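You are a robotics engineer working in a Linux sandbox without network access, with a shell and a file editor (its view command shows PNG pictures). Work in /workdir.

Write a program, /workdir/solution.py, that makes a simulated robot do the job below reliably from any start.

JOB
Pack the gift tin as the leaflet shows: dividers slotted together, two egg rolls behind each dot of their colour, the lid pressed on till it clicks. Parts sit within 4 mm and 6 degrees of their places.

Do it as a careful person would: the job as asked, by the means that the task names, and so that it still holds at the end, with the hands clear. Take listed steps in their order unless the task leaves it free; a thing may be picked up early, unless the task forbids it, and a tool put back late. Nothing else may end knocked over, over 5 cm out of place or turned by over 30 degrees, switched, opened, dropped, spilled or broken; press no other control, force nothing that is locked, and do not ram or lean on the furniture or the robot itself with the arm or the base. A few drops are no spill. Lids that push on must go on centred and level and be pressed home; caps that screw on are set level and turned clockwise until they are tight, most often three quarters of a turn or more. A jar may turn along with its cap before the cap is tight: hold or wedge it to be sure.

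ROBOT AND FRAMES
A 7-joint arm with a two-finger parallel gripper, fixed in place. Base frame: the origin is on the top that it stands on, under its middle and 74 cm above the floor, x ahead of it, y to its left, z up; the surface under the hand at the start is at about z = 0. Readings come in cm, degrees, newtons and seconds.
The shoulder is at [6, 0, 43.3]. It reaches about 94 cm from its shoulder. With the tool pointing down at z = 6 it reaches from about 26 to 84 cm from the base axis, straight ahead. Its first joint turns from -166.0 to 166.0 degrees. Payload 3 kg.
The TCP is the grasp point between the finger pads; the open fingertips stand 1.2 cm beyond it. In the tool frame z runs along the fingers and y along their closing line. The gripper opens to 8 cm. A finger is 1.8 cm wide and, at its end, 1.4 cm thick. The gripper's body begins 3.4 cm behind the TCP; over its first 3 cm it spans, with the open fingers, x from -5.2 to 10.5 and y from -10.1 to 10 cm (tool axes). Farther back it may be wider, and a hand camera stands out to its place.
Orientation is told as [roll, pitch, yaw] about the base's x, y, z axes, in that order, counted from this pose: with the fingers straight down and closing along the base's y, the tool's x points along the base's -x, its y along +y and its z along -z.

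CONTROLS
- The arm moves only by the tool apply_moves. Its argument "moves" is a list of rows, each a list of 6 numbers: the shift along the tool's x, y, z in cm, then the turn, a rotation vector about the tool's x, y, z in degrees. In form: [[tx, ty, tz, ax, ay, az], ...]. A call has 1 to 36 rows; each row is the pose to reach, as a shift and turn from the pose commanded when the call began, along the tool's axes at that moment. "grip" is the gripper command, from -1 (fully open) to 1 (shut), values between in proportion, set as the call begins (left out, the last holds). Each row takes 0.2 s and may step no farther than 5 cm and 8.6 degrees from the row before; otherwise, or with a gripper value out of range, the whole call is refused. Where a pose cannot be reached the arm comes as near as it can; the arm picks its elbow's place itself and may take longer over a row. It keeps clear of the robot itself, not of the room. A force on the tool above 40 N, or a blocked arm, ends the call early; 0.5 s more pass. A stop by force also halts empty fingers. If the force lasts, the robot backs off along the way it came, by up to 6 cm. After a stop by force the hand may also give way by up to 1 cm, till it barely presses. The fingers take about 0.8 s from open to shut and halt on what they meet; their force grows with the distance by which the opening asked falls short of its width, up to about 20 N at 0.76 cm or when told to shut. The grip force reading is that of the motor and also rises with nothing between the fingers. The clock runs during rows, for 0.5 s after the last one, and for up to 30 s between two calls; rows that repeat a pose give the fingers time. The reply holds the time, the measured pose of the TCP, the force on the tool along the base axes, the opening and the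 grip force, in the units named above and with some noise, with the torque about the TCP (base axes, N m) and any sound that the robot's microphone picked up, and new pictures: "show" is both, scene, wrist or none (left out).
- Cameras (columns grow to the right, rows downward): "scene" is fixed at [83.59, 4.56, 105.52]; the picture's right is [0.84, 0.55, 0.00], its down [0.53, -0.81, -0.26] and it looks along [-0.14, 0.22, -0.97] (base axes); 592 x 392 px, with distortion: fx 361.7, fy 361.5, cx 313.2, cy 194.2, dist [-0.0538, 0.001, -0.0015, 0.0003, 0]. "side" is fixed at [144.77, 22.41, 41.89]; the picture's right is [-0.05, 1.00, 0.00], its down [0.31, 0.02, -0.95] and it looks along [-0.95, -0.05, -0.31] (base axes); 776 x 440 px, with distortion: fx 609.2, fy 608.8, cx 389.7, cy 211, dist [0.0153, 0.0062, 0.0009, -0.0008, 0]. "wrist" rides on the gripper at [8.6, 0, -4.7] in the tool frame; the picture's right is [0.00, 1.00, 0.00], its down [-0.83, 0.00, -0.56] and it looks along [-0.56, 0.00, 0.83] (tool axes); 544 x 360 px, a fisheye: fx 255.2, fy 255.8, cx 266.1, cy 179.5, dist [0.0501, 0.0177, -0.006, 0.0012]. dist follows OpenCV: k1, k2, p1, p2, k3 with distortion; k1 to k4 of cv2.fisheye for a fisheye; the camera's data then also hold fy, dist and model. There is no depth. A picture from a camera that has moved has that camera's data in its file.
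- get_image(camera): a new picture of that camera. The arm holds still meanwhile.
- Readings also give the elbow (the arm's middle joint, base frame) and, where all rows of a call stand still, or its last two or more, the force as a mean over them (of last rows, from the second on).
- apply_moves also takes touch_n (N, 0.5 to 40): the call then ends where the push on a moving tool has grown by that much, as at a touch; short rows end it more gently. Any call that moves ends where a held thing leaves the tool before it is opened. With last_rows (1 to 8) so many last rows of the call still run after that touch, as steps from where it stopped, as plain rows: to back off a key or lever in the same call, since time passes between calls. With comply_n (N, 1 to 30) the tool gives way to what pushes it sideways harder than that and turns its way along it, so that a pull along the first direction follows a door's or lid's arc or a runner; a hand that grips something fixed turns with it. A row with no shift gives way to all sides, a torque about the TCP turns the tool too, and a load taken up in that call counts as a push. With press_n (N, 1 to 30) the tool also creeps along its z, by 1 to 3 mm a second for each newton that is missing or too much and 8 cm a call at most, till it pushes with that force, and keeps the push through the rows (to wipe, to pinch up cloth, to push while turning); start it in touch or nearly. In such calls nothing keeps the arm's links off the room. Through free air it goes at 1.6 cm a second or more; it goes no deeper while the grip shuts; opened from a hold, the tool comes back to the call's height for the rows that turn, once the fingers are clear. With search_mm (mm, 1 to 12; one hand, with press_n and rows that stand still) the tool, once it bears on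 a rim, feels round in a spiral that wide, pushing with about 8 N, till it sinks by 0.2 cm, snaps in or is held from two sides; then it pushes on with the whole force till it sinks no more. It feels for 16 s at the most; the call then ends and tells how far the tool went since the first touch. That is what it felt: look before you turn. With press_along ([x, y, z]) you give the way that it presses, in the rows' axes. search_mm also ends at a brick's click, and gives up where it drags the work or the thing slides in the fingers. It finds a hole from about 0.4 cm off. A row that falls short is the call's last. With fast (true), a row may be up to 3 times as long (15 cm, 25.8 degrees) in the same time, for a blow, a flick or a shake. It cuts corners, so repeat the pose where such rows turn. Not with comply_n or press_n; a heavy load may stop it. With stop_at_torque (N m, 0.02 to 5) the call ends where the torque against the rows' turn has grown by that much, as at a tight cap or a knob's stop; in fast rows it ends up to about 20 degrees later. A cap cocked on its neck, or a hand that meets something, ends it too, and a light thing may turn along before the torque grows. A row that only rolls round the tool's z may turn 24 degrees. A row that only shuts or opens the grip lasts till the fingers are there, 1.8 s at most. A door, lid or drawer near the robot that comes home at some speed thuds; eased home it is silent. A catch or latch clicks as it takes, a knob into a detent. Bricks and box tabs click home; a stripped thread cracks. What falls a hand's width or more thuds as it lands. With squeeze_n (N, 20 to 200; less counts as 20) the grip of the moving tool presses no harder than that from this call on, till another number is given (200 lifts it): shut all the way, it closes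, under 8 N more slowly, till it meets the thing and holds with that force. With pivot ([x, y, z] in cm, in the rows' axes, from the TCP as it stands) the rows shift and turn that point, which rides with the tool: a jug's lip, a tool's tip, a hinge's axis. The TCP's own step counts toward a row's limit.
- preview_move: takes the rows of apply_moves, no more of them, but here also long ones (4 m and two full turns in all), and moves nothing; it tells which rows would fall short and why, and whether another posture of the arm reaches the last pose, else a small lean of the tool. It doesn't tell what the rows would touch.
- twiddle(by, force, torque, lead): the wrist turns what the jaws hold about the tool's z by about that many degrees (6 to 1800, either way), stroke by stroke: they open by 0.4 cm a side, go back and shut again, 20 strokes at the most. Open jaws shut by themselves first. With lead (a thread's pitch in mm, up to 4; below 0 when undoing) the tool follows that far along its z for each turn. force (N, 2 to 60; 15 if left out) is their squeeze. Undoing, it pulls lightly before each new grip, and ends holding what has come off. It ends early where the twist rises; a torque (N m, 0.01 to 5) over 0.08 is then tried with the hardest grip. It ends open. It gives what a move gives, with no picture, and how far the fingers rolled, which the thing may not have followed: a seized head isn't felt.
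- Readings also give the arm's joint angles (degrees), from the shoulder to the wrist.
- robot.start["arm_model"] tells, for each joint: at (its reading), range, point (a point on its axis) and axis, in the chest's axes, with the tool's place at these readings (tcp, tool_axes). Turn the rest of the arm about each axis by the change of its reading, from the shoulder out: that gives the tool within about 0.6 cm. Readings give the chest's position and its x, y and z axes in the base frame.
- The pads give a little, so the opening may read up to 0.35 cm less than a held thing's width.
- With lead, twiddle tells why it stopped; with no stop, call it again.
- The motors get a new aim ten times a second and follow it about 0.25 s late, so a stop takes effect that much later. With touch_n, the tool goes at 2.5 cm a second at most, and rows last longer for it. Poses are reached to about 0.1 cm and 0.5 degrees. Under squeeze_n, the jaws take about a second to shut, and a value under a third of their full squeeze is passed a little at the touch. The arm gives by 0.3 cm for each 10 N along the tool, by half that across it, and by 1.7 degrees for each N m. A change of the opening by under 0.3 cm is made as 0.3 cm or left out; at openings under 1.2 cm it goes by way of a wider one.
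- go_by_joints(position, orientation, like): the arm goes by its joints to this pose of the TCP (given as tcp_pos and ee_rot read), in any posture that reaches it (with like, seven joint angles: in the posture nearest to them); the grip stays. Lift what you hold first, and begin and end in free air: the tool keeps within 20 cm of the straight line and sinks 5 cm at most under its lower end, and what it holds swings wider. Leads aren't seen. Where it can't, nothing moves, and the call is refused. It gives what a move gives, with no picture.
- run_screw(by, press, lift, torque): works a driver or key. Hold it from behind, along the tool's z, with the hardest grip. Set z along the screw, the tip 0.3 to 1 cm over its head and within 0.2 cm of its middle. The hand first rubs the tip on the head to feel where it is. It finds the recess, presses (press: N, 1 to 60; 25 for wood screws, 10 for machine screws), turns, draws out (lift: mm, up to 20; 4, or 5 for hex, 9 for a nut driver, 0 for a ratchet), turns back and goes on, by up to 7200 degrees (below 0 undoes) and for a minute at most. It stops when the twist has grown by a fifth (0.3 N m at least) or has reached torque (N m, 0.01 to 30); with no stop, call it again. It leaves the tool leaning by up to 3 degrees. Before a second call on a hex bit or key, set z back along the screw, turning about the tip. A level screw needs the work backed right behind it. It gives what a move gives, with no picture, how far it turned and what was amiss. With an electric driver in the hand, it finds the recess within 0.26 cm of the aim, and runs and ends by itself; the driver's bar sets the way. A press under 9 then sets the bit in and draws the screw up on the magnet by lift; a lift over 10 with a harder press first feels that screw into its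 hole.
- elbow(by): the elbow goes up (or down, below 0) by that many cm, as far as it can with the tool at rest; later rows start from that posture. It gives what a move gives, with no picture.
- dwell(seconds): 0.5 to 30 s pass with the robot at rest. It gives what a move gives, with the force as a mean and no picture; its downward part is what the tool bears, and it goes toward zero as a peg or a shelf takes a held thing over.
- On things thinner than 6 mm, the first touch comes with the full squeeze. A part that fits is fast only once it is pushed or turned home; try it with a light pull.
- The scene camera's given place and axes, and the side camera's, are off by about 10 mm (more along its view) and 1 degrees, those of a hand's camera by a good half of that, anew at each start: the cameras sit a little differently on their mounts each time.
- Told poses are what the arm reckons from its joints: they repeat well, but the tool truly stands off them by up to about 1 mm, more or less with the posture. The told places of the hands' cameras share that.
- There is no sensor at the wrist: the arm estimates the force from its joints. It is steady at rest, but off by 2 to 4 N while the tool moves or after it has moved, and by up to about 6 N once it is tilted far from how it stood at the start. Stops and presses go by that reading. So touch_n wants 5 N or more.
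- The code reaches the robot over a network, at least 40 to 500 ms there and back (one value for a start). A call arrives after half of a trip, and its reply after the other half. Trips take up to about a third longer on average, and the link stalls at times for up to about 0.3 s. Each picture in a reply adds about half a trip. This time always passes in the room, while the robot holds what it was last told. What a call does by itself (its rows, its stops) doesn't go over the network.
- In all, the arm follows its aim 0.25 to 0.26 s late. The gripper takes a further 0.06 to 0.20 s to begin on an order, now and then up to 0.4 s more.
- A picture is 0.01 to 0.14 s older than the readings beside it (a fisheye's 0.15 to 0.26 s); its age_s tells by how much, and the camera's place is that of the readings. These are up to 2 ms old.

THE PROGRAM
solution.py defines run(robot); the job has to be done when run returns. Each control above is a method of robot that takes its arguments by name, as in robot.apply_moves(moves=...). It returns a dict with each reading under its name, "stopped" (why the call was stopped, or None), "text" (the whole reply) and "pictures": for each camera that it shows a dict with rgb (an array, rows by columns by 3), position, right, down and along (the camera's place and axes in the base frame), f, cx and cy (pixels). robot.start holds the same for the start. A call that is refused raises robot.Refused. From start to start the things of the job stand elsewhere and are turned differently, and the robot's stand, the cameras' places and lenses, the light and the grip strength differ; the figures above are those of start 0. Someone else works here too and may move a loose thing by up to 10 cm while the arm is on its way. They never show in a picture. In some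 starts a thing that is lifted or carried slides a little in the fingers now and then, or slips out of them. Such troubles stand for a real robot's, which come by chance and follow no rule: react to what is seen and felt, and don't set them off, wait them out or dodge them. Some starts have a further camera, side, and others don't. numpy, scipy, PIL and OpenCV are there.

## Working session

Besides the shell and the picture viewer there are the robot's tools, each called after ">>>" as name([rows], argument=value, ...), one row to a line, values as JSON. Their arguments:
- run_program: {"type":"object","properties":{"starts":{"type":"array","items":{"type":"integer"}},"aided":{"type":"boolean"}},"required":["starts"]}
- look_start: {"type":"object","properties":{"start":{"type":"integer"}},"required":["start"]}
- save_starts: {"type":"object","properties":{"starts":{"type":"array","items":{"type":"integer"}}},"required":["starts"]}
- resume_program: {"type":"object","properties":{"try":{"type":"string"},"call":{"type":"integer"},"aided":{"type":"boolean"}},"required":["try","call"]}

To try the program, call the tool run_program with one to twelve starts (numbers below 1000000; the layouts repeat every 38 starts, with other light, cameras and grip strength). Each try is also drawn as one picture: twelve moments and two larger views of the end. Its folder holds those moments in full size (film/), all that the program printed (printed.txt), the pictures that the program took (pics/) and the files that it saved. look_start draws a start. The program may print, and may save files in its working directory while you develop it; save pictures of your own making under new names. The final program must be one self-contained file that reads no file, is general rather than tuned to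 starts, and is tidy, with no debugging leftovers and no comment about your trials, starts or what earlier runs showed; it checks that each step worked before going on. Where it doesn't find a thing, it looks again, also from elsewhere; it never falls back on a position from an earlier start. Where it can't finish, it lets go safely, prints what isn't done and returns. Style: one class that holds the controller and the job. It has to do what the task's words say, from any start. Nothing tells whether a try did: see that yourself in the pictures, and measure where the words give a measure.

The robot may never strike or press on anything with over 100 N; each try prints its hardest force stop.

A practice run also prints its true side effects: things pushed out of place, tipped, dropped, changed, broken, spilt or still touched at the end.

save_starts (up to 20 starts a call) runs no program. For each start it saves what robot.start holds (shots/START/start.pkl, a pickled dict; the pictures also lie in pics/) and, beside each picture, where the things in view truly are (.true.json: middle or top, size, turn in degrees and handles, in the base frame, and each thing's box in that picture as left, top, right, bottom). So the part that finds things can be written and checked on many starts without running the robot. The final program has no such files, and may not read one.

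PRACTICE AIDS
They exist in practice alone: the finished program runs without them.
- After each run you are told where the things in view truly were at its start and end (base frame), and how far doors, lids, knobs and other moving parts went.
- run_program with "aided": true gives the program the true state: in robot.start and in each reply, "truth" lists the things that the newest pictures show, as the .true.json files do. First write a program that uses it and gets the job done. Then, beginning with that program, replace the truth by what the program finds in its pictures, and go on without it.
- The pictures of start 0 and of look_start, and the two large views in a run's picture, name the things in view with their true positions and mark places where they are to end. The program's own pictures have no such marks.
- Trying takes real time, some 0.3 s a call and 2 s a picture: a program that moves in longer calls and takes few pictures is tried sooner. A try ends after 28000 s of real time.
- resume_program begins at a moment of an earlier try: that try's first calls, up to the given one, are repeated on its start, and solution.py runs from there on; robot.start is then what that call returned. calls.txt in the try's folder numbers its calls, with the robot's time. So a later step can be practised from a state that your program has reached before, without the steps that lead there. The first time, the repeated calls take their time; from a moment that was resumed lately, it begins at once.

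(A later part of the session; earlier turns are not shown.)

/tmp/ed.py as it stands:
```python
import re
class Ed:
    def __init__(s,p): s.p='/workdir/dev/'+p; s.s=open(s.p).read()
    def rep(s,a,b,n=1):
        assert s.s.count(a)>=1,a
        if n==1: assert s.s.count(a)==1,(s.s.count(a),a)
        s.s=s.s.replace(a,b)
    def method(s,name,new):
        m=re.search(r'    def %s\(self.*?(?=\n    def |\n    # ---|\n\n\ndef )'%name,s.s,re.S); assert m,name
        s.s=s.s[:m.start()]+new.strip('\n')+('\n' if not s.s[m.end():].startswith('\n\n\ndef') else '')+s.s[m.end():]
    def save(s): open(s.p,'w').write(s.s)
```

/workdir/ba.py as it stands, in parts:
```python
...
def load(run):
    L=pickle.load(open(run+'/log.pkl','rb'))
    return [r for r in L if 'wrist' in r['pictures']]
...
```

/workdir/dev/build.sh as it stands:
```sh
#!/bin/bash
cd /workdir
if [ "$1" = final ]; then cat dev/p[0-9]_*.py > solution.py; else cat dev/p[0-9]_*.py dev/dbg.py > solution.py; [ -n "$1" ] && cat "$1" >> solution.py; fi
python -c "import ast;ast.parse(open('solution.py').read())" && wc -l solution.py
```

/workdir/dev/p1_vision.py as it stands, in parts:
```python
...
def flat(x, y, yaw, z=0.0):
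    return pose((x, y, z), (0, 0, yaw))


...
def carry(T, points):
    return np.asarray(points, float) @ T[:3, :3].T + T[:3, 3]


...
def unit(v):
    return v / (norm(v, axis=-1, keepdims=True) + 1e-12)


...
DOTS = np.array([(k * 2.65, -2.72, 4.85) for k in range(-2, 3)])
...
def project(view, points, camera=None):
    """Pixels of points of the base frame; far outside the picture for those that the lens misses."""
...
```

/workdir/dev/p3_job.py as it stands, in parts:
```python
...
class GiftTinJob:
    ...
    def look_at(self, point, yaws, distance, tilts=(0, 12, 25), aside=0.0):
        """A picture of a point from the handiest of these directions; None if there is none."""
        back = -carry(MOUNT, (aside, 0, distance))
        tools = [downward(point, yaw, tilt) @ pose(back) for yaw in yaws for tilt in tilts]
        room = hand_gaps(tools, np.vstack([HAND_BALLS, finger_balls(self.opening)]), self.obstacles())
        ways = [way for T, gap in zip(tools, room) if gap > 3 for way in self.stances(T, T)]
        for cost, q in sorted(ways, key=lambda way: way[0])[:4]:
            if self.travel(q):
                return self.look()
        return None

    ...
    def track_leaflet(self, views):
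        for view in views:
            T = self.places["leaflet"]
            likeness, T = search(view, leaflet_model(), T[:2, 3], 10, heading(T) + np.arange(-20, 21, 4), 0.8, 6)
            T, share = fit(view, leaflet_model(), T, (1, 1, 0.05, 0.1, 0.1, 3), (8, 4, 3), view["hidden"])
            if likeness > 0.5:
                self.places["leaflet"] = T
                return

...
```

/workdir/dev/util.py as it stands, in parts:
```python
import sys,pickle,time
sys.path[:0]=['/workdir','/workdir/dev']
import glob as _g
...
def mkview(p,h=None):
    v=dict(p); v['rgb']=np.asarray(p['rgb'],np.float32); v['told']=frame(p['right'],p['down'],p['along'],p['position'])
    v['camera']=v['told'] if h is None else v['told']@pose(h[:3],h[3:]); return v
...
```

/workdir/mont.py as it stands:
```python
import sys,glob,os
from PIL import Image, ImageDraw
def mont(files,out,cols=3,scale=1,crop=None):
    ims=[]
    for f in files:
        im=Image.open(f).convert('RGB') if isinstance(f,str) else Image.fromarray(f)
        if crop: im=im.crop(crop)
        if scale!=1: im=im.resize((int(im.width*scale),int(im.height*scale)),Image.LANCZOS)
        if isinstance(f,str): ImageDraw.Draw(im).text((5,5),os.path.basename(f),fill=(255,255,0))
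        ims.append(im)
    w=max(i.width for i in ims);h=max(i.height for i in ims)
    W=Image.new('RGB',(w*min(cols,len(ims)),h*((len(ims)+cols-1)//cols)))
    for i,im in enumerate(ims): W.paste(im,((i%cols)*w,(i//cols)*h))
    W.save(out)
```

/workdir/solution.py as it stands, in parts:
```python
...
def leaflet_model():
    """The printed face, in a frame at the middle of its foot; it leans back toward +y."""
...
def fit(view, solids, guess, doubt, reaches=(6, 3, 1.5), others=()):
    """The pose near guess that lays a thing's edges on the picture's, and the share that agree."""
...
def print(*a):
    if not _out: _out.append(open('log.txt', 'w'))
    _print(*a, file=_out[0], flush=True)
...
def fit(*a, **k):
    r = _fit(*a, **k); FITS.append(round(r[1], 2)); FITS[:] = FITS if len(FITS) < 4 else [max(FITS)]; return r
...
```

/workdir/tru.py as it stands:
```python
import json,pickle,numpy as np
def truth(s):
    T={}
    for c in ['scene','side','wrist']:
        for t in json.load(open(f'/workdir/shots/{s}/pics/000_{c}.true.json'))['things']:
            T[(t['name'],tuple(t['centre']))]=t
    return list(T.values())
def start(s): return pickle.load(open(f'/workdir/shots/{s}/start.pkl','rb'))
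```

```bash
cd /workdir; dev/build.sh final; cp solution.py dev/final_v2.py; cat > /tmp/unused.py <<'EOF'
import ast,collections,re
src=open('/workdir/solution.py').read(); t=ast.parse(src)
use=collections.Counter()
for n in ast.walk(t):
    if isinstance(n,ast.Name) and isinstance(n.ctx,ast.Load): use[n.id]+=1
    if isinstance(n,ast.Attribute) and isinstance(n.ctx,ast.Load): use[n.attr]+=1
for n in ast.walk(t):
    if isinstance(n,ast.FunctionDef):
        if not use[n.name]: print('unused def',n.name)
        loads={m.id for m in ast.walk(n) if isinstance(m,ast.Name) and isinstance(m.ctx,ast.Load)}
        st={m.id for m in ast.walk(n) if isinstance(m,ast.Name) and isinstance(m.ctx,ast.Store)}|{a.arg for a in n.args.args}
        if st-loads-{'_','self'}: print(n.name,'unused local',st-loads-{'_','self'})
for n in t.body:
    if isinstance(n,ast.Assign):
        for m in ast.walk(n.targets[0]):
            if isinstance(m,ast.Name) and not use[m.id]: print('unused const',m.id)
print(max(map(len,src.split('\n'))), [w for w in ('open(','truth','pickle','print(') if w in src])
EOF
python /tmp/unused.py; grep -n "#" solution.py | grep -v -- "-----" | cut -c1-170
```

```text
1325 solution.py
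unused def __init__
look_at unused local {'cost'}
track_leaflet unused local {'share'}
120 ['print(']
220:ALL_TONES, GREENNESS = (1, 1, 1), (0, 0, 1)    # glare makes the lid pale, but leaves it green
518:# Jaw openings: on the way to a part, and to let go of it.
520:# How far a thing may be expected to stand off: shifts along its axes, then turns about them.
522:# Steps along and across a part by which it is tried aside when it does not go into its seat.
533:        self.lens = np.eye(4)    # the hand camera's true place, from its told one
534:        self.tie = np.eye(4)     # the tool's pose as the hand camera reckons it, from its told one
536:        self.places = {}         # tin, rack, block, lid, leaflet
537:        self.known = set()       # the things that have been seen from near by
538:        self.ruled_out = []      # spots that only looked like a thing from afar
539:        self.dots = []           # their flavours, from left to right
842:            return share > 0.25 or self.parts[-1]["on"] == "hand"    # the held lid may hide the tin
1089:        if abs(grasp[2, 1]) < 0.05:    # the jaws centre and align a part, unless they take it aslant
```

```bash
cd /tmp; cat > /tmp/e4.py <<'EOF'
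from ed import Ed
e=Ed('p3_job.py')
e.rep("for cost, q in sorted(ways, key=lambda way: way[0])[:4]:","for _, q in sorted(ways, key=lambda way: way[0])[:4]:")
e.rep("            T, share = fit(view, leaflet_model(), T,","            T, _ = fit(view, leaflet_model(), T,")
e.save()
EOF
python /tmp/e4.py; cd /workdir; dev/build.sh final; cp solution.py dev/final_v2.py; python /tmp/unused.py; python -c "import solution"
```

```text
1325 solution.py
unused def __init__
120 ['print(']
```

>>> run_program(starts=[135,136,137,138,139,140,141,142,143,144,145,146])

```text
start 135: the program ran to its end; ended at 988 s after 494 calls; force stops 0; side effects: none; picture: runs/040_start135/film.png
truly, at the start (base frame, cm): long divider middle [27.1, 16.3, 5.1], turned 9.0 degrees; short divider middle [22.1, 6.9, 5.1], turned 99.0 degrees; short divider middle [26.3, 7.6, 5.1], turned 99.0 degrees; short divider middle [30.4, 8.2, 5.1], turned 99.0 degrees; short divider middle [34.6, 8.8, 5.1], turned 99.0 degrees; plain egg roll middle [76.8, 14.9, 5.1], turned -71.0 degrees; plain egg roll middle [74.1, 8.3, 5.1], turned -24.0 degrees; cocoa egg roll middle [87.2, 12.7, 5.1], turned 23.0 degrees; cocoa egg roll middle [68.0, 12.0, 5.1], turned 70.0 degrees; green tea egg roll middle [69.8, 6.9, 5.1], turned 117.0 degrees; green tea egg roll middle [81.1, 16.4, 5.1], turned 164.0 degrees; strawberry egg roll middle [78.5, 9.8, 5.1], turned -149.0 degrees; strawberry egg roll middle [85.5, 17.9, 5.1], turned -102.0 degrees; black sesame egg roll middle [72.4, 13.5, 5.1], turned -55.0 degrees; black sesame egg roll middle [82.8, 11.3, 5.1], turned -8.0 degrees; gift tin lid middle [24.2, 28.2, 2.2], turned 14.0 degrees
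truly, at the end (base frame, cm): long divider middle [48.1, 21.8, 5.4], turned 0.0 degrees; short divider middle [52.1, 21.7, 5.4], turned -90.0 degrees; short divider middle [49.4, 21.8, 5.4], turned -90.0 degrees; short divider middle [46.8, 21.8, 5.4], turned 90.0 degrees; short divider middle [44.1, 21.8, 5.4], turned 90.0 degrees; plain egg roll middle [42.8, 20.5, 5.8], turned 15.0 degrees; plain egg roll middle [42.8, 23.0, 5.8], turned -43.0 degrees; cocoa egg roll middle [45.4, 23.0, 5.8], turned -87.0 degrees; cocoa egg roll middle [45.5, 20.4, 5.8], turned 50.0 degrees; green tea egg roll middle [48.1, 23.0, 5.8], turned 114.0 degrees; green tea egg roll middle [48.1, 20.4, 5.8], turned 130.0 degrees; strawberry egg roll middle [50.8, 23.0, 5.8], turned -76.0 degrees; strawberry egg roll middle [50.8, 20.4, 5.8], turned 164.0 degrees; black sesame egg roll middle [53.5, 20.4, 5.8], turned -14.0 degrees; black sesame egg roll middle [53.4, 22.9, 5.8], turned 78.0 degrees; gift tin lid middle [48.1, 21.8, 8.4], turned 0.0 degrees

start 136: the program ran to its end; ended at 748 s after 469 calls; force stops 0; side effects: none; picture: runs/040_start136/film.png
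truly, at the start (base frame, cm): long divider middle [14.3, 59.0, 5.1], turned -84.0 degrees; short divider middle [5.1, 64.3, 5.1], turned 6.0 degrees; short divider middle [5.6, 60.1, 5.1], turned 6.0 degrees; short divider middle [6.1, 55.9, 5.1], turned 6.0 degrees; short divider middle [6.5, 51.8, 5.1], turned 6.0 degrees; plain egg roll middle [32.4, 24.1, 5.1], turned 173.0 degrees; plain egg roll middle [27.6, 29.3, 5.1], turned -140.0 degrees; cocoa egg roll middle [26.0, 15.6, 5.1], turned -93.0 degrees; cocoa egg roll middle [33.5, 33.2, 5.1], turned -46.0 degrees; green tea egg roll middle [28.1, 33.9, 5.1], turned 1.0 degrees; green tea egg roll middle [31.9, 19.5, 5.1], turned 48.0 degrees; strawberry egg roll middle [27.1, 24.7, 5.1], turned 95.0 degrees; strawberry egg roll middle [31.4, 15.0, 5.1], turned 142.0 degrees; black sesame egg roll middle [33.0, 28.7, 5.1], turned -171.0 degrees; black sesame egg roll middle [26.5, 20.2, 5.1], turned -124.0 degrees; gift tin lid middle [30.4, 62.2, 2.2], turned -122.0 degrees
truly, at the end (base frame, cm): long divider middle [16.8, 37.1, 5.4], turned -90.0 degrees; short divider middle [16.8, 41.1, 5.4], turned 0.0 degrees; short divider middle [16.8, 38.4, 5.4], turned 0.0 degrees; short divider middle [16.8, 35.8, 5.4], turned 0.0 degrees; short divider middle [16.9, 33.1, 5.4], turned 0.0 degrees; plain egg roll middle [18.2, 42.3, 5.8], turned -165.0 degrees; plain egg roll middle [15.6, 42.4, 5.8], turned -119.0 degrees; cocoa egg roll middle [15.5, 39.7, 5.8], turned -86.0 degrees; cocoa egg roll middle [18.1, 39.7, 5.8], turned -9.0 degrees; green tea egg roll middle [15.6, 37.0, 5.8], turned 38.0 degrees; green tea egg roll middle [18.2, 37.2, 5.8], turned 72.0 degrees; strawberry egg roll middle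 [15.6, 34.4, 5.8], turned 87.0 degrees; strawberry egg roll middle [18.2, 34.4, 5.8], turned 179.0 degrees; black sesame egg roll middle [18.3, 31.7, 5.8], turned -165.0 degrees; black sesame egg roll middle [15.6, 31.8, 5.8], turned -116.0 degrees; gift tin lid middle [16.8, 37.1, 8.4], turned -90.0 degrees

start 137: the program ran to its end; ended at 873 s after 514 calls; force stops 0; side effects: none; picture: runs/040_start137/film.png
truly, at the start (base frame, cm): long divider middle [29.4, 18.0, 5.1], turned -35.0 degrees; short divider middle [19.4, 14.6, 5.1], turned 55.0 degrees; short divider middle [22.8, 12.2, 5.1], turned 55.0 degrees; short divider middle [26.3, 9.8, 5.1], turned 55.0 degrees; short divider middle [29.7, 7.4, 5.1], turned 55.0 degrees; plain egg roll middle [73.2, 30.1, 5.1], turned -76.0 degrees; plain egg roll middle [70.0, 23.8, 5.1], turned -29.0 degrees; cocoa egg roll middle [83.4, 27.0, 5.1], turned 18.0 degrees; cocoa egg roll middle [64.3, 28.0, 5.1], turned 65.0 degrees; green tea egg roll middle [65.5, 22.7, 5.1], turned 112.0 degrees; green tea egg roll middle [77.7, 31.2, 5.1], turned 159.0 degrees; strawberry egg roll middle [74.5, 24.9, 5.1], turned -154.0 degrees; strawberry egg roll middle [82.1, 32.3, 5.1], turned -107.0 degrees; black sesame egg roll middle [68.7, 29.0, 5.1], turned -60.0 degrees; black sesame egg roll middle [78.9, 25.9, 5.1], turned -13.0 degrees; gift tin lid middle [26.4, 33.6, 2.2], turned 3.0 degrees
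truly, at the end (base frame, cm): long divider middle [48.0, 21.9, 5.4], turned 0.0 degrees; short divider middle [52.1, 21.9, 5.4], turned 92.0 degrees; short divider middle [49.4, 21.9, 5.4], turned 90.0 degrees; short divider middle [46.7, 21.9, 5.4], turned 90.0 degrees; short divider middle [44.1, 21.8, 5.4], turned 91.0 degrees; plain egg roll middle [42.8, 20.5, 5.8], turned -14.0 degrees; plain egg roll middle [42.7, 23.1, 5.8], turned 30.0 degrees; cocoa egg roll middle [45.4, 23.1, 5.8], turned -70.0 degrees; cocoa egg roll middle [45.4, 20.4, 5.8], turned 96.0 degrees; green tea egg roll middle [48.0, 23.0, 5.8], turned 143.0 degrees; green tea egg roll middle [48.1, 20.5, 5.8], turned 100.0 degrees; strawberry egg roll middle [50.6, 23.1, 5.8], turned -92.0 degrees; strawberry egg roll middle [50.7, 20.6, 5.8], turned 135.0 degrees; black sesame egg roll middle [53.4, 20.5, 5.8], turned -29.0 degrees; black sesame egg roll middle [53.4, 23.1, 5.8], turned 46.0 degrees; gift tin lid middle [48.1, 21.8, 8.4], turned 1.0 degrees

start 138: the program ran to its end; ended at 987 s after 517 calls; force stops 0; side effects: none; picture: runs/040_start138/film.png
truly, at the start (base frame, cm): long divider middle [24.2, 19.9, 5.1], turned 6.0 degrees; short divider middle [18.8, 10.8, 5.1], turned 96.0 degrees; short divider middle [23.0, 11.3, 5.1], turned 96.0 degrees; short divider middle [27.2, 11.7, 5.1], turned 96.0 degrees; short divider middle [31.4, 12.2, 5.1], turned 96.0 degrees; plain egg roll middle [72.5, 22.7, 5.1], turned -76.0 degrees; plain egg roll middle [69.3, 16.4, 5.1], turned -29.0 degrees; cocoa egg roll middle [82.7, 19.7, 5.1], turned 18.0 degrees; cocoa egg roll middle [63.6, 20.6, 5.1], turned 65.0 degrees; green tea egg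 roll middle [64.9, 15.3, 5.1], turned 112.0 degrees; green tea egg roll middle [77.0, 23.8, 5.1], turned 159.0 degrees; strawberry egg roll middle [73.8, 17.5, 5.1], turned -154.0 degrees; strawberry egg roll middle [81.5, 24.9, 5.1], turned -107.0 degrees; black sesame egg roll middle [68.1, 21.7, 5.1], turned -60.0 degrees; black sesame egg roll middle [78.3, 18.6, 5.1], turned -13.0 degrees; gift tin lid middle [26.4, 32.3, 2.2], turned -18.0 degrees
truly, at the end (base frame, cm): long divider middle [48.1, 21.9, 5.4], turned 0.0 degrees; short divider middle [52.1, 21.9, 5.4], turned 90.0 degrees; short divider middle [49.4, 21.9, 5.4], turned 90.0 degrees; short divider middle [46.8, 21.9, 5.4], turned 90.0 degrees; short divider middle [44.2, 21.9, 5.4], turned 90.0 degrees; plain egg roll middle [42.8, 20.5, 5.8], turned -15.0 degrees; plain egg roll middle [42.8, 23.1, 5.8], turned 30.0 degrees; cocoa egg roll middle [45.4, 23.1, 5.8], turned -58.0 degrees; cocoa egg roll middle [45.5, 20.5, 5.8], turned 97.0 degrees; green tea egg roll middle [48.0, 23.1, 5.8], turned 143.0 degrees; green tea egg roll middle [48.1, 20.6, 5.8], turned 132.0 degrees; strawberry egg roll middle [50.7, 23.2, 5.8], turned -108.0 degrees; strawberry egg roll middle [50.7, 20.5, 5.8], turned -165.0 degrees; black sesame egg roll middle [53.5, 20.5, 5.8], turned -29.0 degrees; black sesame egg roll middle [53.4, 23.2, 5.8], turned -59.0 degrees; gift tin lid middle [48.1, 21.9, 8.4], turned 0.0 degrees

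start 139: the program ran to its end; ended at 756 s after 507 calls; force stops 0; side effects: none; picture: runs/040_start139/film.png
truly, at the start (base frame, cm): long divider middle [24.7, 25.7, 5.1], turned 5.0 degrees; short divider middle [19.2, 16.6, 5.1], turned 95.0 degrees; short divider middle [23.4, 17.0, 5.1], turned 95.0 degrees; short divider middle [27.6, 17.4, 5.1], turned 95.0 degrees; short divider middle [31.8, 17.8, 5.1], turned 95.0 degrees; plain egg roll middle [76.8, 19.5, 5.1], turned -100.0 degrees; plain egg roll middle [71.4, 15.0, 5.1], turned -53.0 degrees; cocoa egg roll middle [85.0, 12.6, 5.1], turned -6.0 degrees; cocoa egg roll middle [67.7, 21.1, 5.1], turned 41.0 degrees; green tea egg roll middle [66.8, 15.7, 5.1], turned 88.0 degrees; green tea egg roll middle [81.3, 18.7, 5.1], turned 135.0 degrees; strawberry egg roll middle [75.9, 14.2, 5.1], turned -178.0 degrees; strawberry egg roll middle [85.9, 18.0, 5.1], turned -131.0 degrees; black sesame egg roll middle [72.3, 20.3, 5.1], turned -84.0 degrees; black sesame egg roll middle [80.4, 13.4, 5.1], turned -37.0 degrees; gift tin lid middle [25.0, 43.2, 2.2], turned 5.0 degrees
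truly, at the end (base frame, cm): long divider middle [48.1, 21.8, 5.4], turned 0.0 degrees; short divider middle [52.1, 21.9, 5.4], turned 91.0 degrees; short divider middle [49.5, 21.9, 5.4], turned 90.0 degrees; short divider middle [46.7, 21.8, 5.4], turned 90.0 degrees; short divider middle [44.1, 21.8, 5.4], turned 91.0 degrees; plain egg roll middle [42.7, 22.9, 5.8], turned -136.0 degrees; plain egg roll middle [42.7, 20.3, 5.8], turned -90.0 degrees; cocoa egg roll middle [45.4, 20.6, 5.8], turned -71.0 degrees; cocoa egg roll middle [45.4, 23.0, 5.8], turned 20.0 degrees; green tea egg roll middle [48.1, 20.5, 5.8], turned 128.0 degrees; green tea egg roll middle [48.1, 23.1, 5.8], turned 101.0 degrees; strawberry egg roll middle [50.6, 20.5, 5.8], turned -120.0 degrees; strawberry egg roll middle [50.8, 23.1, 5.8], turned 134.0 degrees; black sesame egg roll middle [53.4, 23.2, 5.8], turned -103.0 degrees; black sesame egg roll middle [53.3, 20.5, 5.8], turned -72.0 degrees; gift tin lid middle [48.1, 21.8, 8.4], turned 0.0 degrees

start 140: the program ran to its end; ended at 840 s after 490 calls; force stops 0; side effects: none; picture: runs/040_start140/film.png
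truly, at the start (base frame, cm): long divider middle [26.4, 30.8, 5.1], turned 21.0 degrees; short divider middle [23.5, 20.6, 5.1], turned 111.0 degrees; short divider middle [27.5, 22.1, 5.1], turned 111.0 degrees; short divider middle [31.4, 23.6, 5.1], turned 111.0 degrees; short divider middle [35.3, 25.1, 5.1], turned 111.0 degrees; plain egg roll middle [76.0, 18.8, 5.1], turned -87.0 degrees; plain egg roll middle [71.6, 13.2, 5.1], turned -40.0 degrees; cocoa egg roll middle [85.4, 13.8, 5.1], turned 7.0 degrees; cocoa egg roll middle [66.8, 18.4, 5.1], turned 54.0 degrees; green tea egg roll middle [67.0, 13.0, 5.1], turned 101.0 degrees; green tea egg roll middle [80.6, 19.0, 5.1], turned 148.0 degrees; strawberry egg roll middle [76.2, 13.4, 5.1], turned -165.0 degrees; strawberry egg roll middle [85.2, 19.2, 5.1], turned -118.0 degrees; black sesame egg roll middle [71.4, 18.6, 5.1], turned -71.0 degrees; black sesame egg roll middle [80.8, 13.6, 5.1], turned -24.0 degrees; gift tin lid middle [28.3, 40.6, 2.2], turned -2.0 degrees
truly, at the end (base frame, cm): long divider middle [53.1, 26.9, 5.4], turned 0.0 degrees; short divider middle [57.1, 26.9, 5.4], turned 88.0 degrees; short divider middle [54.4, 26.9, 5.4], turned 90.0 degrees; short divider middle [51.7, 26.9, 5.4], turned 90.0 degrees; short divider middle [49.2, 26.9, 5.4], turned 90.0 degrees; plain egg roll middle [47.8, 25.6, 5.8], turned -105.0 degrees; plain egg roll middle [47.8, 28.1, 5.8], turned 17.0 degrees; cocoa egg roll middle [50.4, 28.2, 5.8], turned -26.0 degrees; cocoa egg roll middle [50.4, 25.6, 5.8], turned 82.0 degrees; green tea egg roll middle [53.1, 28.2, 5.8], turned 113.0 degrees; green tea egg roll middle [53.0, 25.5, 5.8], turned -140.0 degrees; strawberry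 egg roll middle [55.7, 28.1, 5.8], turned 177.0 degrees; strawberry egg roll middle [55.7, 25.6, 5.8], turned -165.0 degrees; black sesame egg roll middle [58.4, 25.5, 5.8], turned -74.0 degrees; black sesame egg roll middle [58.5, 28.1, 5.8], turned 33.0 degrees; gift tin lid middle [53.1, 26.9, 8.5], turned 0.0 degrees

start 141: the program ran to its end; ended at 831 s after 553 calls; force stops 0; side effects: none; picture: runs/040_start141/film.png
truly, at the start (base frame, cm): long divider middle [44.3, 11.3, 5.1], turned -132.0 degrees; short divider middle [42.1, 21.7, 5.1], turned -42.0 degrees; short divider middle [39.3, 18.5, 5.1], turned -42.0 degrees; short divider middle [36.5, 15.4, 5.1], turned -42.0 degrees; short divider middle [33.7, 12.2, 5.1], turned -42.0 degrees; plain egg roll middle [19.6, -34.1, 5.1], turned 168.0 degrees; plain egg roll middle [15.2, -28.5, 5.1], turned -145.0 degrees; cocoa egg roll middle [12.4, -42.0, 5.1], turned -98.0 degrees; cocoa egg roll middle [21.5, -25.1, 5.1], turned -51.0 degrees; green tea egg roll middle [16.2, -24.0, 5.1], turned -4.0 degrees; green tea egg roll middle [18.7, -38.6, 5.1], turned 43.0 degrees; strawberry egg roll middle [14.3, -33.0, 5.1], turned 90.0 degrees; strawberry egg roll middle [17.7, -43.1, 5.1], turned 137.0 degrees; black sesame egg roll middle [20.5, -29.6, 5.1], turned -176.0 degrees; black sesame egg roll middle [13.4, -37.5, 5.1], turned -129.0 degrees; gift tin lid middle [51.0, 4.0, 2.2], turned -112.0 degrees
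truly, at the end (base frame, cm): long divider middle [31.0, -7.0, 5.4], turned -135.0 degrees; short divider middle [33.7, -4.2, 5.4], turned -45.0 degrees; short divider middle [31.9, -6.0, 5.4], turned -45.0 degrees; short divider middle [30.0, -8.0, 5.4], turned -45.0 degrees; short divider middle [28.2, -9.8, 5.4], turned -44.0 degrees; plain egg roll middle [35.6, -4.1, 5.8], turned -135.0 degrees; plain egg roll middle [33.8, -2.3, 5.8], turned -74.0 degrees; cocoa egg roll middle [31.8, -4.1, 5.8], turned 4.0 degrees; cocoa egg roll middle [33.7, -6.0, 5.8], turned -55.0 degrees; green tea egg roll middle [30.0, -6.0, 5.8], turned 68.0 degrees; green tea egg roll middle [31.8, -7.8, 5.8], turned 40.0 degrees; strawberry egg roll middle [28.2, -7.9, 5.8], turned 147.0 degrees; strawberry egg roll middle [30.0, -9.7, 5.8], turned -166.0 degrees; black sesame egg roll middle [28.1, -11.5, 5.8], turned -180.0 degrees; black sesame egg roll middle [26.2, -9.8, 5.8], turned -87.0 degrees; gift tin lid middle [31.0, -7.0, 8.5], turned -135.0 degrees

start 142: the program ran to its end; ended at 931 s after 490 calls; force stops 0; side effects: none; picture: runs/040_start142/film.png
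truly, at the start (base frame, cm): long divider middle [21.8, 28.8, 5.1], turned 12.0 degrees; short divider middle [17.4, 19.2, 5.1], turned 102.0 degrees; short divider middle [21.5, 20.0, 5.1], turned 102.0 degrees; short divider middle [25.6, 20.9, 5.1], turned 102.0 degrees; short divider middle [29.7, 21.7, 5.1], turned 102.0 degrees; plain egg roll middle [73.5, 33.8, 5.1], turned -110.0 degrees; plain egg roll middle [67.3, 30.4, 5.1], turned -63.0 degrees; cocoa egg roll middle [80.2, 25.6, 5.1], turned -16.0 degrees; cocoa egg roll middle [64.8, 37.0, 5.1], turned 31.0 degrees; green tea egg roll middle [63.0, 32.0, 5.1], turned 78.0 degrees; green tea egg roll middle [77.8, 32.2, 5.1], turned 125.0 degrees; strawberry egg roll middle [71.6, 28.8, 5.1], turned 172.0 degrees; strawberry egg roll middle [82.1, 30.6, 5.1], turned -141.0 degrees; black sesame egg roll middle [69.2, 35.4, 5.1], turned -94.0 degrees; black sesame egg roll middle [75.9, 27.2, 5.1], turned -47.0 degrees; gift tin lid middle [19.9, 43.6, 2.2], turned -15.0 degrees
truly, at the end (base frame, cm): long divider middle [43.1, 26.9, 5.4], turned 0.0 degrees; short divider middle [47.0, 26.9, 5.4], turned 90.0 degrees; short divider middle [44.5, 26.9, 5.4], turned 90.0 degrees; short divider middle [41.8, 26.9, 5.4], turned 90.0 degrees; short divider middle [39.2, 26.9, 5.4], turned 90.0 degrees; plain egg roll middle [37.7, 28.1, 5.8], turned -135.0 degrees; plain egg roll middle [37.8, 25.6, 5.8], turned -74.0 degrees; cocoa egg roll middle [40.5, 25.5, 5.8], turned -102.0 degrees; cocoa egg roll middle [40.3, 28.1, 5.8], turned 80.0 degrees; green tea egg roll middle [43.0, 25.5, 5.8], turned 53.0 degrees; green tea egg roll middle [43.1, 28.2, 5.8], turned 70.0 degrees; strawberry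 egg roll middle [45.8, 25.5, 5.8], turned 147.0 degrees; strawberry egg roll middle [45.7, 28.2, 5.8], turned 135.0 degrees; black sesame egg roll middle [48.4, 28.1, 5.8], turned -120.0 degrees; black sesame egg roll middle [48.4, 25.5, 5.8], turned -87.0 degrees; gift tin lid middle [43.1, 26.9, 8.4], turned 0.0 degrees

start 143: the program ran to its end; ended at 782 s after 507 calls; force stops 0; side effects: none; picture: runs/040_start143/film.png
truly, at the start (base frame, cm): long divider middle [29.3, -4.6, 5.1], turned -53.0 degrees; short divider middle [18.7, -4.6, 5.1], turned 37.0 degrees; short divider middle [21.3, -7.9, 5.1], turned 37.0 degrees; short divider middle [23.8, -11.3, 5.1], turned 37.0 degrees; short divider middle [26.3, -14.7, 5.1], turned 37.0 degrees; plain egg roll middle [68.0, -42.4, 5.1], turned -128.0 degrees; plain egg roll middle [61.0, -43.9, 5.1], turned -81.0 degrees; cocoa egg roll middle [72.0, -52.3, 5.1], turned -34.0 degrees; cocoa egg roll middle [60.7, -36.8, 5.1], turned 13.0 degrees; green tea egg roll middle [57.4, -41.1, 5.1], turned 60.0 degrees; green tea egg roll middle [71.6, -45.2, 5.1], turned 107.0 degrees; strawberry egg roll middle [64.7, -46.7, 5.1], turned 154.0 degrees; strawberry egg roll middle [75.3, -48.0, 5.1], turned -159.0 degrees; black sesame egg roll middle [64.3, -39.6, 5.1], turned -112.0 degrees; black sesame egg roll middle [68.3, -49.5, 5.1], turned -65.0 degrees; gift tin lid middle [42.4, 6.9, 2.2], turned -23.0 degrees
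truly, at the end (base frame, cm): long divider middle [49.5, -18.5, 5.4], turned 135.0 degrees; short divider middle [52.2, -21.3, 5.4], turned 45.0 degrees; short divider middle [50.4, -19.4, 5.4], turned 45.0 degrees; short divider middle [48.5, -17.6, 5.4], turned 45.0 degrees; short divider middle [46.6, -15.6, 5.4], turned 45.0 degrees; plain egg roll middle [46.6, -13.9, 5.8], turned -74.0 degrees; plain egg roll middle [44.8, -15.7, 5.8], turned -74.0 degrees; cocoa egg roll middle [46.7, -17.5, 5.8], turned -162.0 degrees; cocoa egg roll middle [48.5, -15.7, 5.8], turned 66.0 degrees; green tea egg roll middle [48.5, -19.5, 5.8], turned 38.0 degrees; green tea egg roll middle [50.3, -17.6, 5.8], turned 55.0 degrees; strawberry egg roll middle [50.4, -21.3, 5.8], turned -138.0 degrees; strawberry egg roll middle [52.2, -19.5, 5.8], turned 89.0 degrees; black sesame egg roll middle [54.1, -21.4, 5.8], turned -134.0 degrees; black sesame egg roll middle [52.3, -23.3, 5.8], turned -117.0 degrees; gift tin lid middle [49.5, -18.5, 8.4], turned -45.0 degrees

start 144: the program ran to its end; ended at 941 s after 537 calls; force stops 0; side effects: none; picture: runs/040_start144/film.png
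truly, at the start (base frame, cm): long divider middle [24.5, 17.3, 5.1], turned -5.0 degrees; short divider middle [17.4, 9.4, 5.1], turned 85.0 degrees; short divider middle [21.6, 9.0, 5.1], turned 85.0 degrees; short divider middle [25.8, 8.6, 5.1], turned 85.0 degrees; short divider middle [30.0, 8.2, 5.1], turned 85.0 degrees; plain egg roll middle [75.0, 23.0, 5.1], turned -123.0 degrees; plain egg roll middle [68.2, 21.0, 5.1], turned -76.0 degrees; cocoa egg roll middle [79.8, 13.4, 5.1], turned -29.0 degrees; cocoa egg roll middle [67.3, 28.0, 5.1], turned 18.0 degrees; green tea egg roll middle [64.4, 23.5, 5.1], turned 65.0 degrees; green tea egg roll middle [78.9, 20.5, 5.1], turned 112.0 degrees; strawberry egg roll middle [72.1, 18.5, 5.1], turned 159.0 degrees; strawberry egg roll middle [82.7, 17.9, 5.1], turned -154.0 degrees; black sesame egg roll middle [71.2, 25.5, 5.1], turned -107.0 degrees; black sesame egg roll middle [75.9, 15.9, 5.1], turned -60.0 degrees; gift tin lid middle [20.3, 31.6, 2.2], turned -33.0 degrees
truly, at the end (base frame, cm): long divider middle [48.1, 21.9, 5.4], turned -180.0 degrees; short divider middle [52.1, 21.9, 5.4], turned 90.0 degrees; short divider middle [49.4, 21.9, 5.4], turned 90.0 degrees; short divider middle [46.7, 21.9, 5.4], turned 90.0 degrees; short divider middle [44.1, 21.9, 5.4], turned 90.0 degrees; plain egg roll middle [42.7, 23.1, 5.8], turned -120.0 degrees; plain egg roll middle [42.8, 20.6, 5.8], turned -90.0 degrees; cocoa egg roll middle [45.4, 20.5, 5.8], turned 49.0 degrees; cocoa egg roll middle [45.4, 23.1, 5.8], turned 67.0 degrees; green tea egg roll middle [48.0, 20.4, 5.8], turned 84.0 degrees; green tea egg roll middle [48.0, 23.1, 5.8], turned 70.0 degrees; strawberry egg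 roll middle [50.7, 20.4, 5.8], turned 134.0 degrees; strawberry egg roll middle [50.7, 23.1, 5.8], turned 165.0 degrees; black sesame egg roll middle [53.4, 23.0, 5.8], turned -74.0 degrees; black sesame egg roll middle [53.3, 20.5, 5.8], turned -87.0 degrees; gift tin lid middle [48.1, 21.8, 8.4], turned 0.0 degrees

start 145: the program ran to its end; ended at 807 s after 503 calls; force stops 0; side effects: none; picture: runs/040_start145/film.png
truly, at the start (base frame, cm): long divider middle [27.8, 17.9, 5.1], turned -30.0 degrees; short divider middle [18.1, 13.6, 5.1], turned 60.0 degrees; short divider middle [21.8, 11.5, 5.1], turned 60.0 degrees; short divider middle [25.5, 9.5, 5.1], turned 60.0 degrees; short divider middle [29.1, 7.4, 5.1], turned 60.0 degrees; plain egg roll middle [79.3, 22.4, 5.1], turned -103.0 degrees; plain egg roll middle [73.7, 18.2, 5.1], turned -56.0 degrees; cocoa egg roll middle [87.1, 15.1, 5.1], turned -9.0 degrees; cocoa egg roll middle [70.4, 24.4, 5.1], turned 38.0 degrees; green tea egg roll middle [69.2, 19.2, 5.1], turned 85.0 degrees; green tea egg roll middle [83.8, 21.4, 5.1], turned 132.0 degrees; strawberry egg roll middle [78.2, 17.1, 5.1], turned 179.0 degrees; strawberry egg roll middle [88.3, 20.4, 5.1], turned -134.0 degrees; black sesame egg roll middle [74.9, 23.4, 5.1], turned -87.0 degrees; black sesame egg roll middle [82.6, 16.1, 5.1], turned -40.0 degrees; gift tin lid middle [22.3, 36.5, 2.2], turned 16.0 degrees
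truly, at the end (base frame, cm): long divider middle [48.0, 21.8, 5.4], turned 0.0 degrees; short divider middle [51.9, 21.8, 5.4], turned 90.0 degrees; short divider middle [49.3, 21.8, 5.4], turned -90.0 degrees; short divider middle [46.6, 21.9, 5.4], turned 90.0 degrees; short divider middle [44.0, 21.9, 5.4], turned 90.0 degrees; plain egg roll middle [42.7, 23.1, 5.8], turned -30.0 degrees; plain egg roll middle [42.7, 20.4, 5.8], turned -87.0 degrees; cocoa egg roll middle [45.4, 20.5, 5.8], turned -146.0 degrees; cocoa egg roll middle [45.3, 23.0, 5.8], turned 96.0 degrees; green tea egg roll middle [47.9, 20.5, 5.8], turned 53.0 degrees; green tea egg roll middle [48.0, 23.1, 5.8], turned 86.0 degrees; strawberry egg roll middle [50.6, 20.5, 5.8], turned -108.0 degrees; strawberry egg roll middle [50.6, 23.1, 5.8], turned 105.0 degrees; black sesame egg roll middle [53.3, 23.1, 5.8], turned -120.0 degrees; black sesame egg roll middle [53.4, 20.5, 5.8], turned 33.0 degrees; gift tin lid middle [48.0, 21.8, 8.4], turned 0.0 degrees

start 146: the program ran to its end; ended at 735 s after 461 calls; force stops 0; side effects: none; picture: runs/040_start146/film.png
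truly, at the start (base frame, cm): long divider middle [27.6, 29.1, 5.1], turned 7.0 degrees; short divider middle [22.4, 19.9, 5.1], turned 97.0 degrees; short divider middle [26.6, 20.4, 5.1], turned 97.0 degrees; short divider middle [30.8, 20.9, 5.1], turned 97.0 degrees; short divider middle [34.9, 21.4, 5.1], turned 97.0 degrees; plain egg roll middle [79.3, 24.8, 5.1], turned -91.0 degrees; plain egg roll middle [74.6, 19.4, 5.1], turned -44.0 degrees; cocoa egg roll middle [88.4, 19.3, 5.1], turned 3.0 degrees; cocoa egg roll middle [70.1, 24.9, 5.1], turned 50.0 degrees; green tea egg roll middle [70.0, 19.5, 5.1], turned 97.0 degrees; green tea egg roll middle [83.9, 24.7, 5.1], turned 144.0 degrees; strawberry egg roll middle [79.2, 19.4, 5.1], turned -169.0 degrees; strawberry egg roll middle [88.5, 24.7, 5.1], turned -122.0 degrees; black sesame egg roll middle [74.7, 24.8, 5.1], turned -75.0 degrees; black sesame egg roll middle [83.8, 19.3, 5.1], turned -28.0 degrees; gift tin lid middle [30.2, 41.0, 2.2], turned -17.0 degrees
truly, at the end (base frame, cm): long divider middle [53.1, 26.8, 5.4], turned 0.0 degrees; short divider middle [57.0, 26.8, 5.4], turned 90.0 degrees; short divider middle [54.4, 26.8, 5.4], turned 90.0 degrees; short divider middle [51.7, 26.8, 5.4], turned 90.0 degrees; short divider middle [49.1, 26.8, 5.4], turned 90.0 degrees; plain egg roll middle [47.8, 25.5, 5.8], turned -15.0 degrees; plain egg roll middle [47.8, 28.1, 5.8], turned 17.0 degrees; cocoa egg roll middle [50.4, 28.2, 5.8], turned -101.0 degrees; cocoa egg roll middle [50.4, 25.5, 5.8], turned 36.0 degrees; green tea egg roll middle [53.0, 28.1, 5.8], turned 129.0 degrees; green tea egg roll middle [53.0, 25.5, 5.8], turned 54.0 degrees; strawberry egg roll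 middle [55.6, 28.2, 5.8], turned 163.0 degrees; strawberry egg roll middle [55.6, 25.6, 5.8], turned 120.0 degrees; black sesame egg roll middle [58.3, 25.5, 5.8], turned -29.0 degrees; black sesame egg roll middle [58.4, 28.2, 5.8], turned -60.0 degrees; gift tin lid middle [53.1, 26.8, 8.5], turned 0.0 degrees
```

```bash
cd /workdir; ls runs/040_start141; for d in runs/040_start*; do echo "$d printed: $(wc -c < $d/printed.txt) snaps: $(grep -c -i snap $d/calls.txt) thud: $(grep -c -i thud $d/calls.txt)"; done; head -5 runs/040_start141/calls.txt | cut -c1-250; tail -4 runs/040_start141/calls.txt | cut -c1-250; cat runs/040_start141/printed.txt; ls runs/040_start141/pics | tail -8
python - <<'EOF'
import cv2,glob,numpy as np
ims=[]
for d in sorted(glob.glob('/workdir/runs/040_start*')):
    im=cv2.imread(d+'/film.png'); h,w=im.shape[:2]
    ims.append(cv2.resize(im[600:,640:],(400,250),interpolation=cv2.INTER_AREA))
cv2.imwrite('/workdir/v/ends.png',np.vstack([np.hstack(ims[i:i+4]) for i in (0,4,8)]))
EOF
```

```text
calls.txt
film
film.png
pics
printed.txt
solution.py
runs/040_start135 printed: 0 snaps: 0 thud: 0
runs/040_start136 printed: 0 snaps: 0 thud: 0
runs/040_start137 printed: 0 snaps: 0 thud: 0
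runs/040_start138 printed: 0 snaps: 0 thud: 0
runs/040_start139 printed: 0 snaps: 0 thud: 0
runs/040_start140 printed: 0 snaps: 0 thud: 0
runs/040_start141 printed: 0 snaps: 0 thud: 0
runs/040_start142 printed: 0 snaps: 0 thud: 0
runs/040_start143 printed: 0 snaps: 0 thud: 0
runs/040_start144 printed: 0 snaps: 0 thud: 0
runs/040_start145 printed: 0 snaps: 0 thud: 0
runs/040_start146 printed: 0 snaps: 0 thud: 0
1 0.1 s get_image
2 22.3 s go_by_joints
3 23.1 s apply_moves
4 27.9 s go_by_joints
5 29.6 s go_by_joints
522 823.2 s apply_moves
523 827.9 s apply_moves
524 829.3 s apply_moves
525 830.7 s apply_moves
567_wrist.json
567_wrist.png
571_wrist.json
571_wrist.png
587_wrist.json
587_wrist.png
599_wrist.json
599_wrist.png
```

View /workdir/v/ends.png

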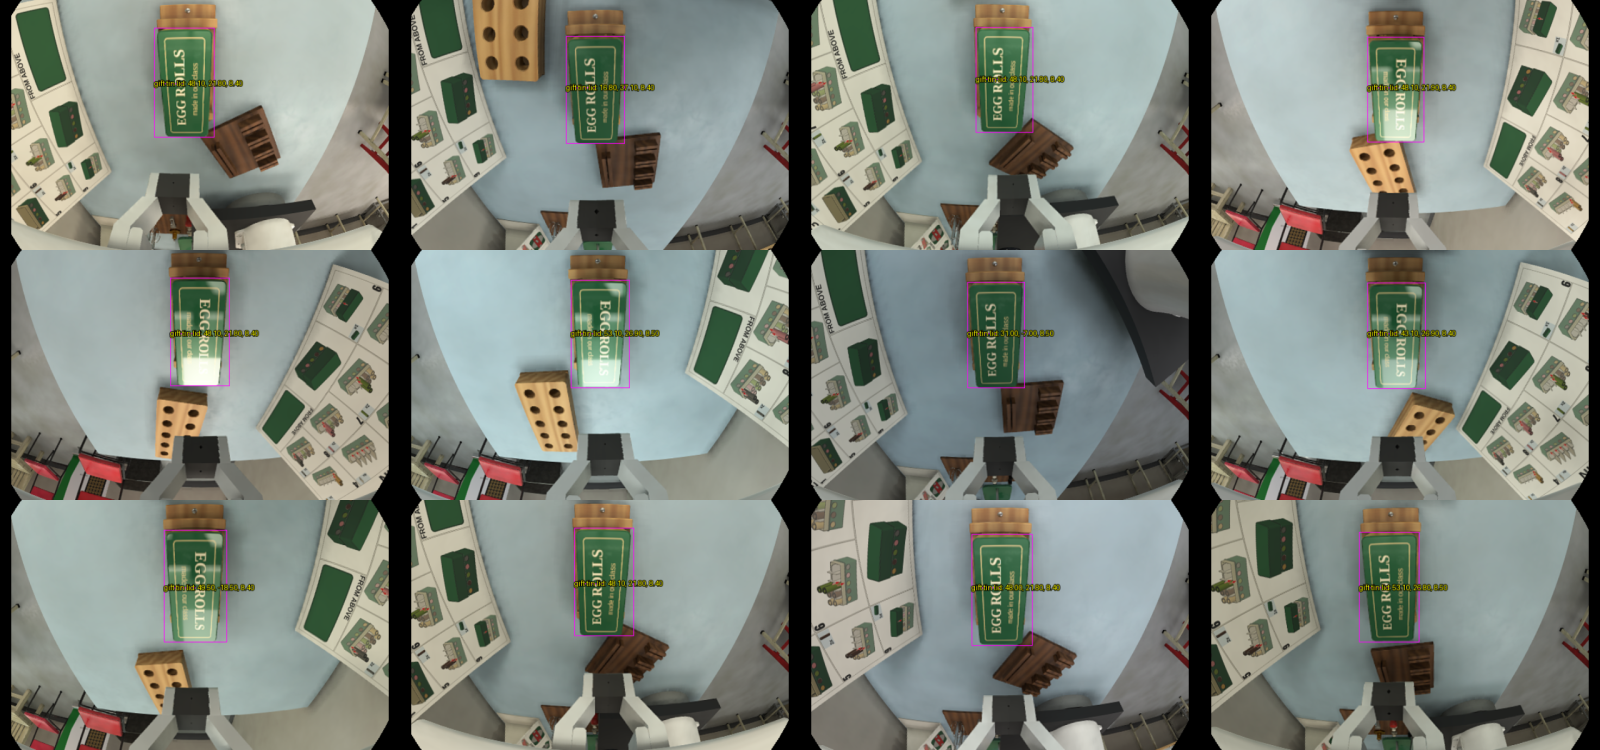

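View /workdir/runs/040_start141/film.png

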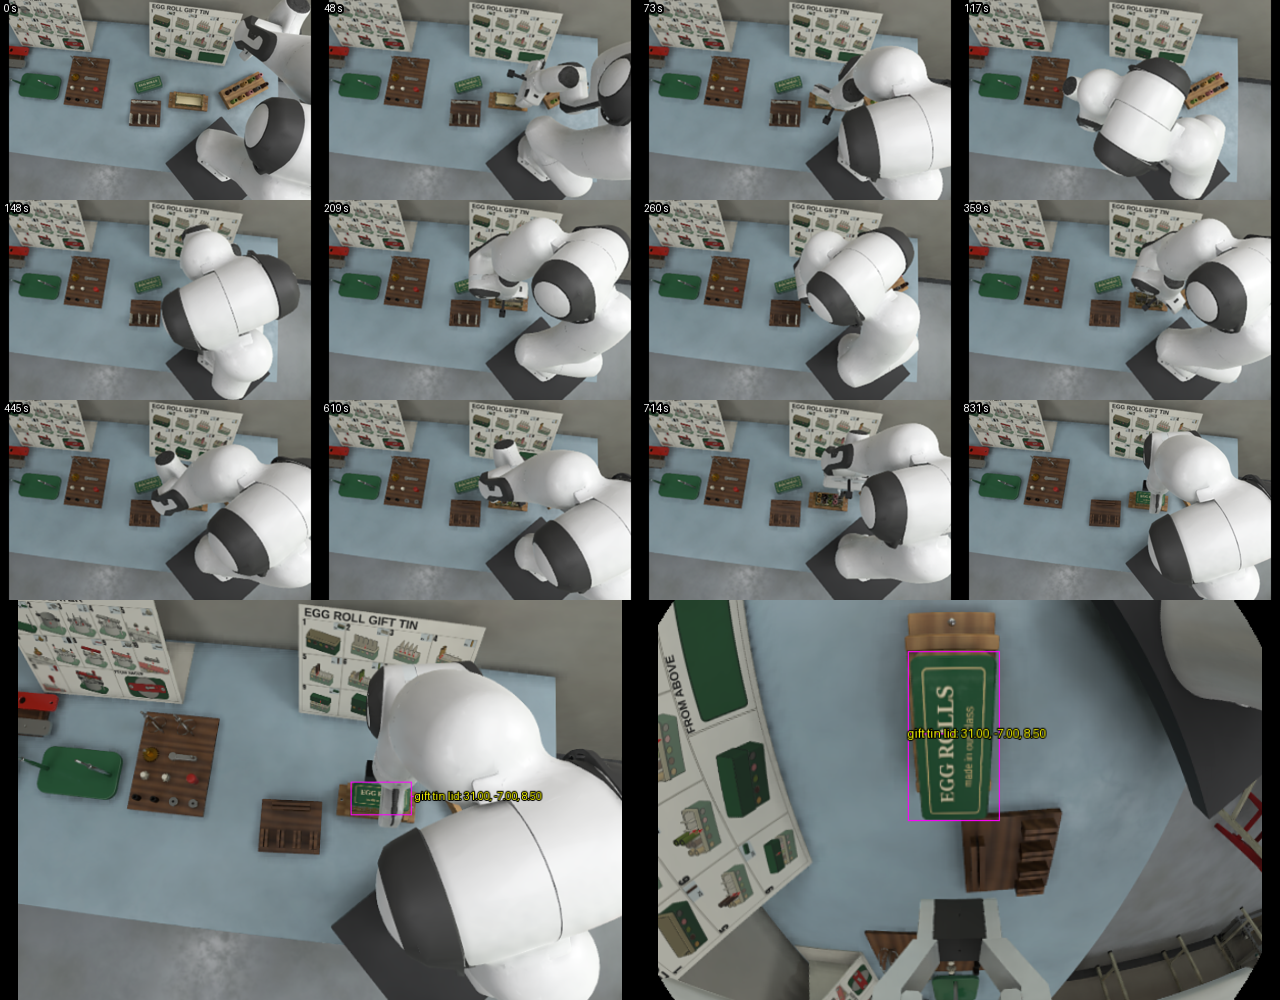

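```bash
cd /workdir; cat > /tmp/dots.py <<'EOF'
import sys,glob,json; sys.path.insert(0,'/workdir/dev')
from util import *
TIN={135:(48.1,21.8,0),136:(16.8,37.1,-90),137:(48.1,21.8,0),138:(48.1,21.9,0),139:(48.1,21.8,0),140:(53.1,26.9,0),141:(31,-7,-135),142:(43.1,26.9,0),143:(49.5,-18.5,-45),144:(48.1,21.8,0),145:(48,21.8,0),146:(53.1,26.8,0)}
ims=[]
for s,t in TIN.items():
    T=flat(*t); fs=sorted(glob.glob(f'/workdir/runs/040_start{s}/pics/*_wrist.json'))
    best=None
    for f in fs[-12:-2]:
        c=json.load(open(f)); c['rgb']=cv2.imread(f[:-4]+'png')[...,::-1]
        v=mkview(c); d=unit(carry(inv(T),v['camera'][:3,3])-DOTS[2])
        uv=project(v,carry(T,[(x,y,z) for x in(-8,8) for y in (-3,3) for z in(3,10)]))
        if (uv>0).all() and (uv[:,0]<544).all() and (uv[:,1]<360).all() and (best is None or d[1]<best[0]): best=(d[1],v,uv,f)
    if best is None: ims.append(np.zeros((300,400,3),np.uint8)); continue
    _,v,uv,f=best; m=uv.mean(0); r=np.abs(uv-m).max()*1.1
    im=cv2.resize(cv2.getRectSubPix(v['rgb'],(int(2.67*r),int(2*r)),tuple(m.astype(float))),(400,300),interpolation=cv2.INTER_CUBIC)
    im=np.clip(im*1.4,0,255).astype(np.uint8); cv2.putText(im,f'{s} {best[0]:.2f}',(5,18),0,0.6,(255,255,0),2); ims.append(im)
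cv2.imwrite('/workdir/v/dots.png',np.vstack([np.hstack(ims[i:i+4]) for i in (0,4,8)])[...,::-1])
EOF
python /tmp/dots.py
```

```text
(no output)
```

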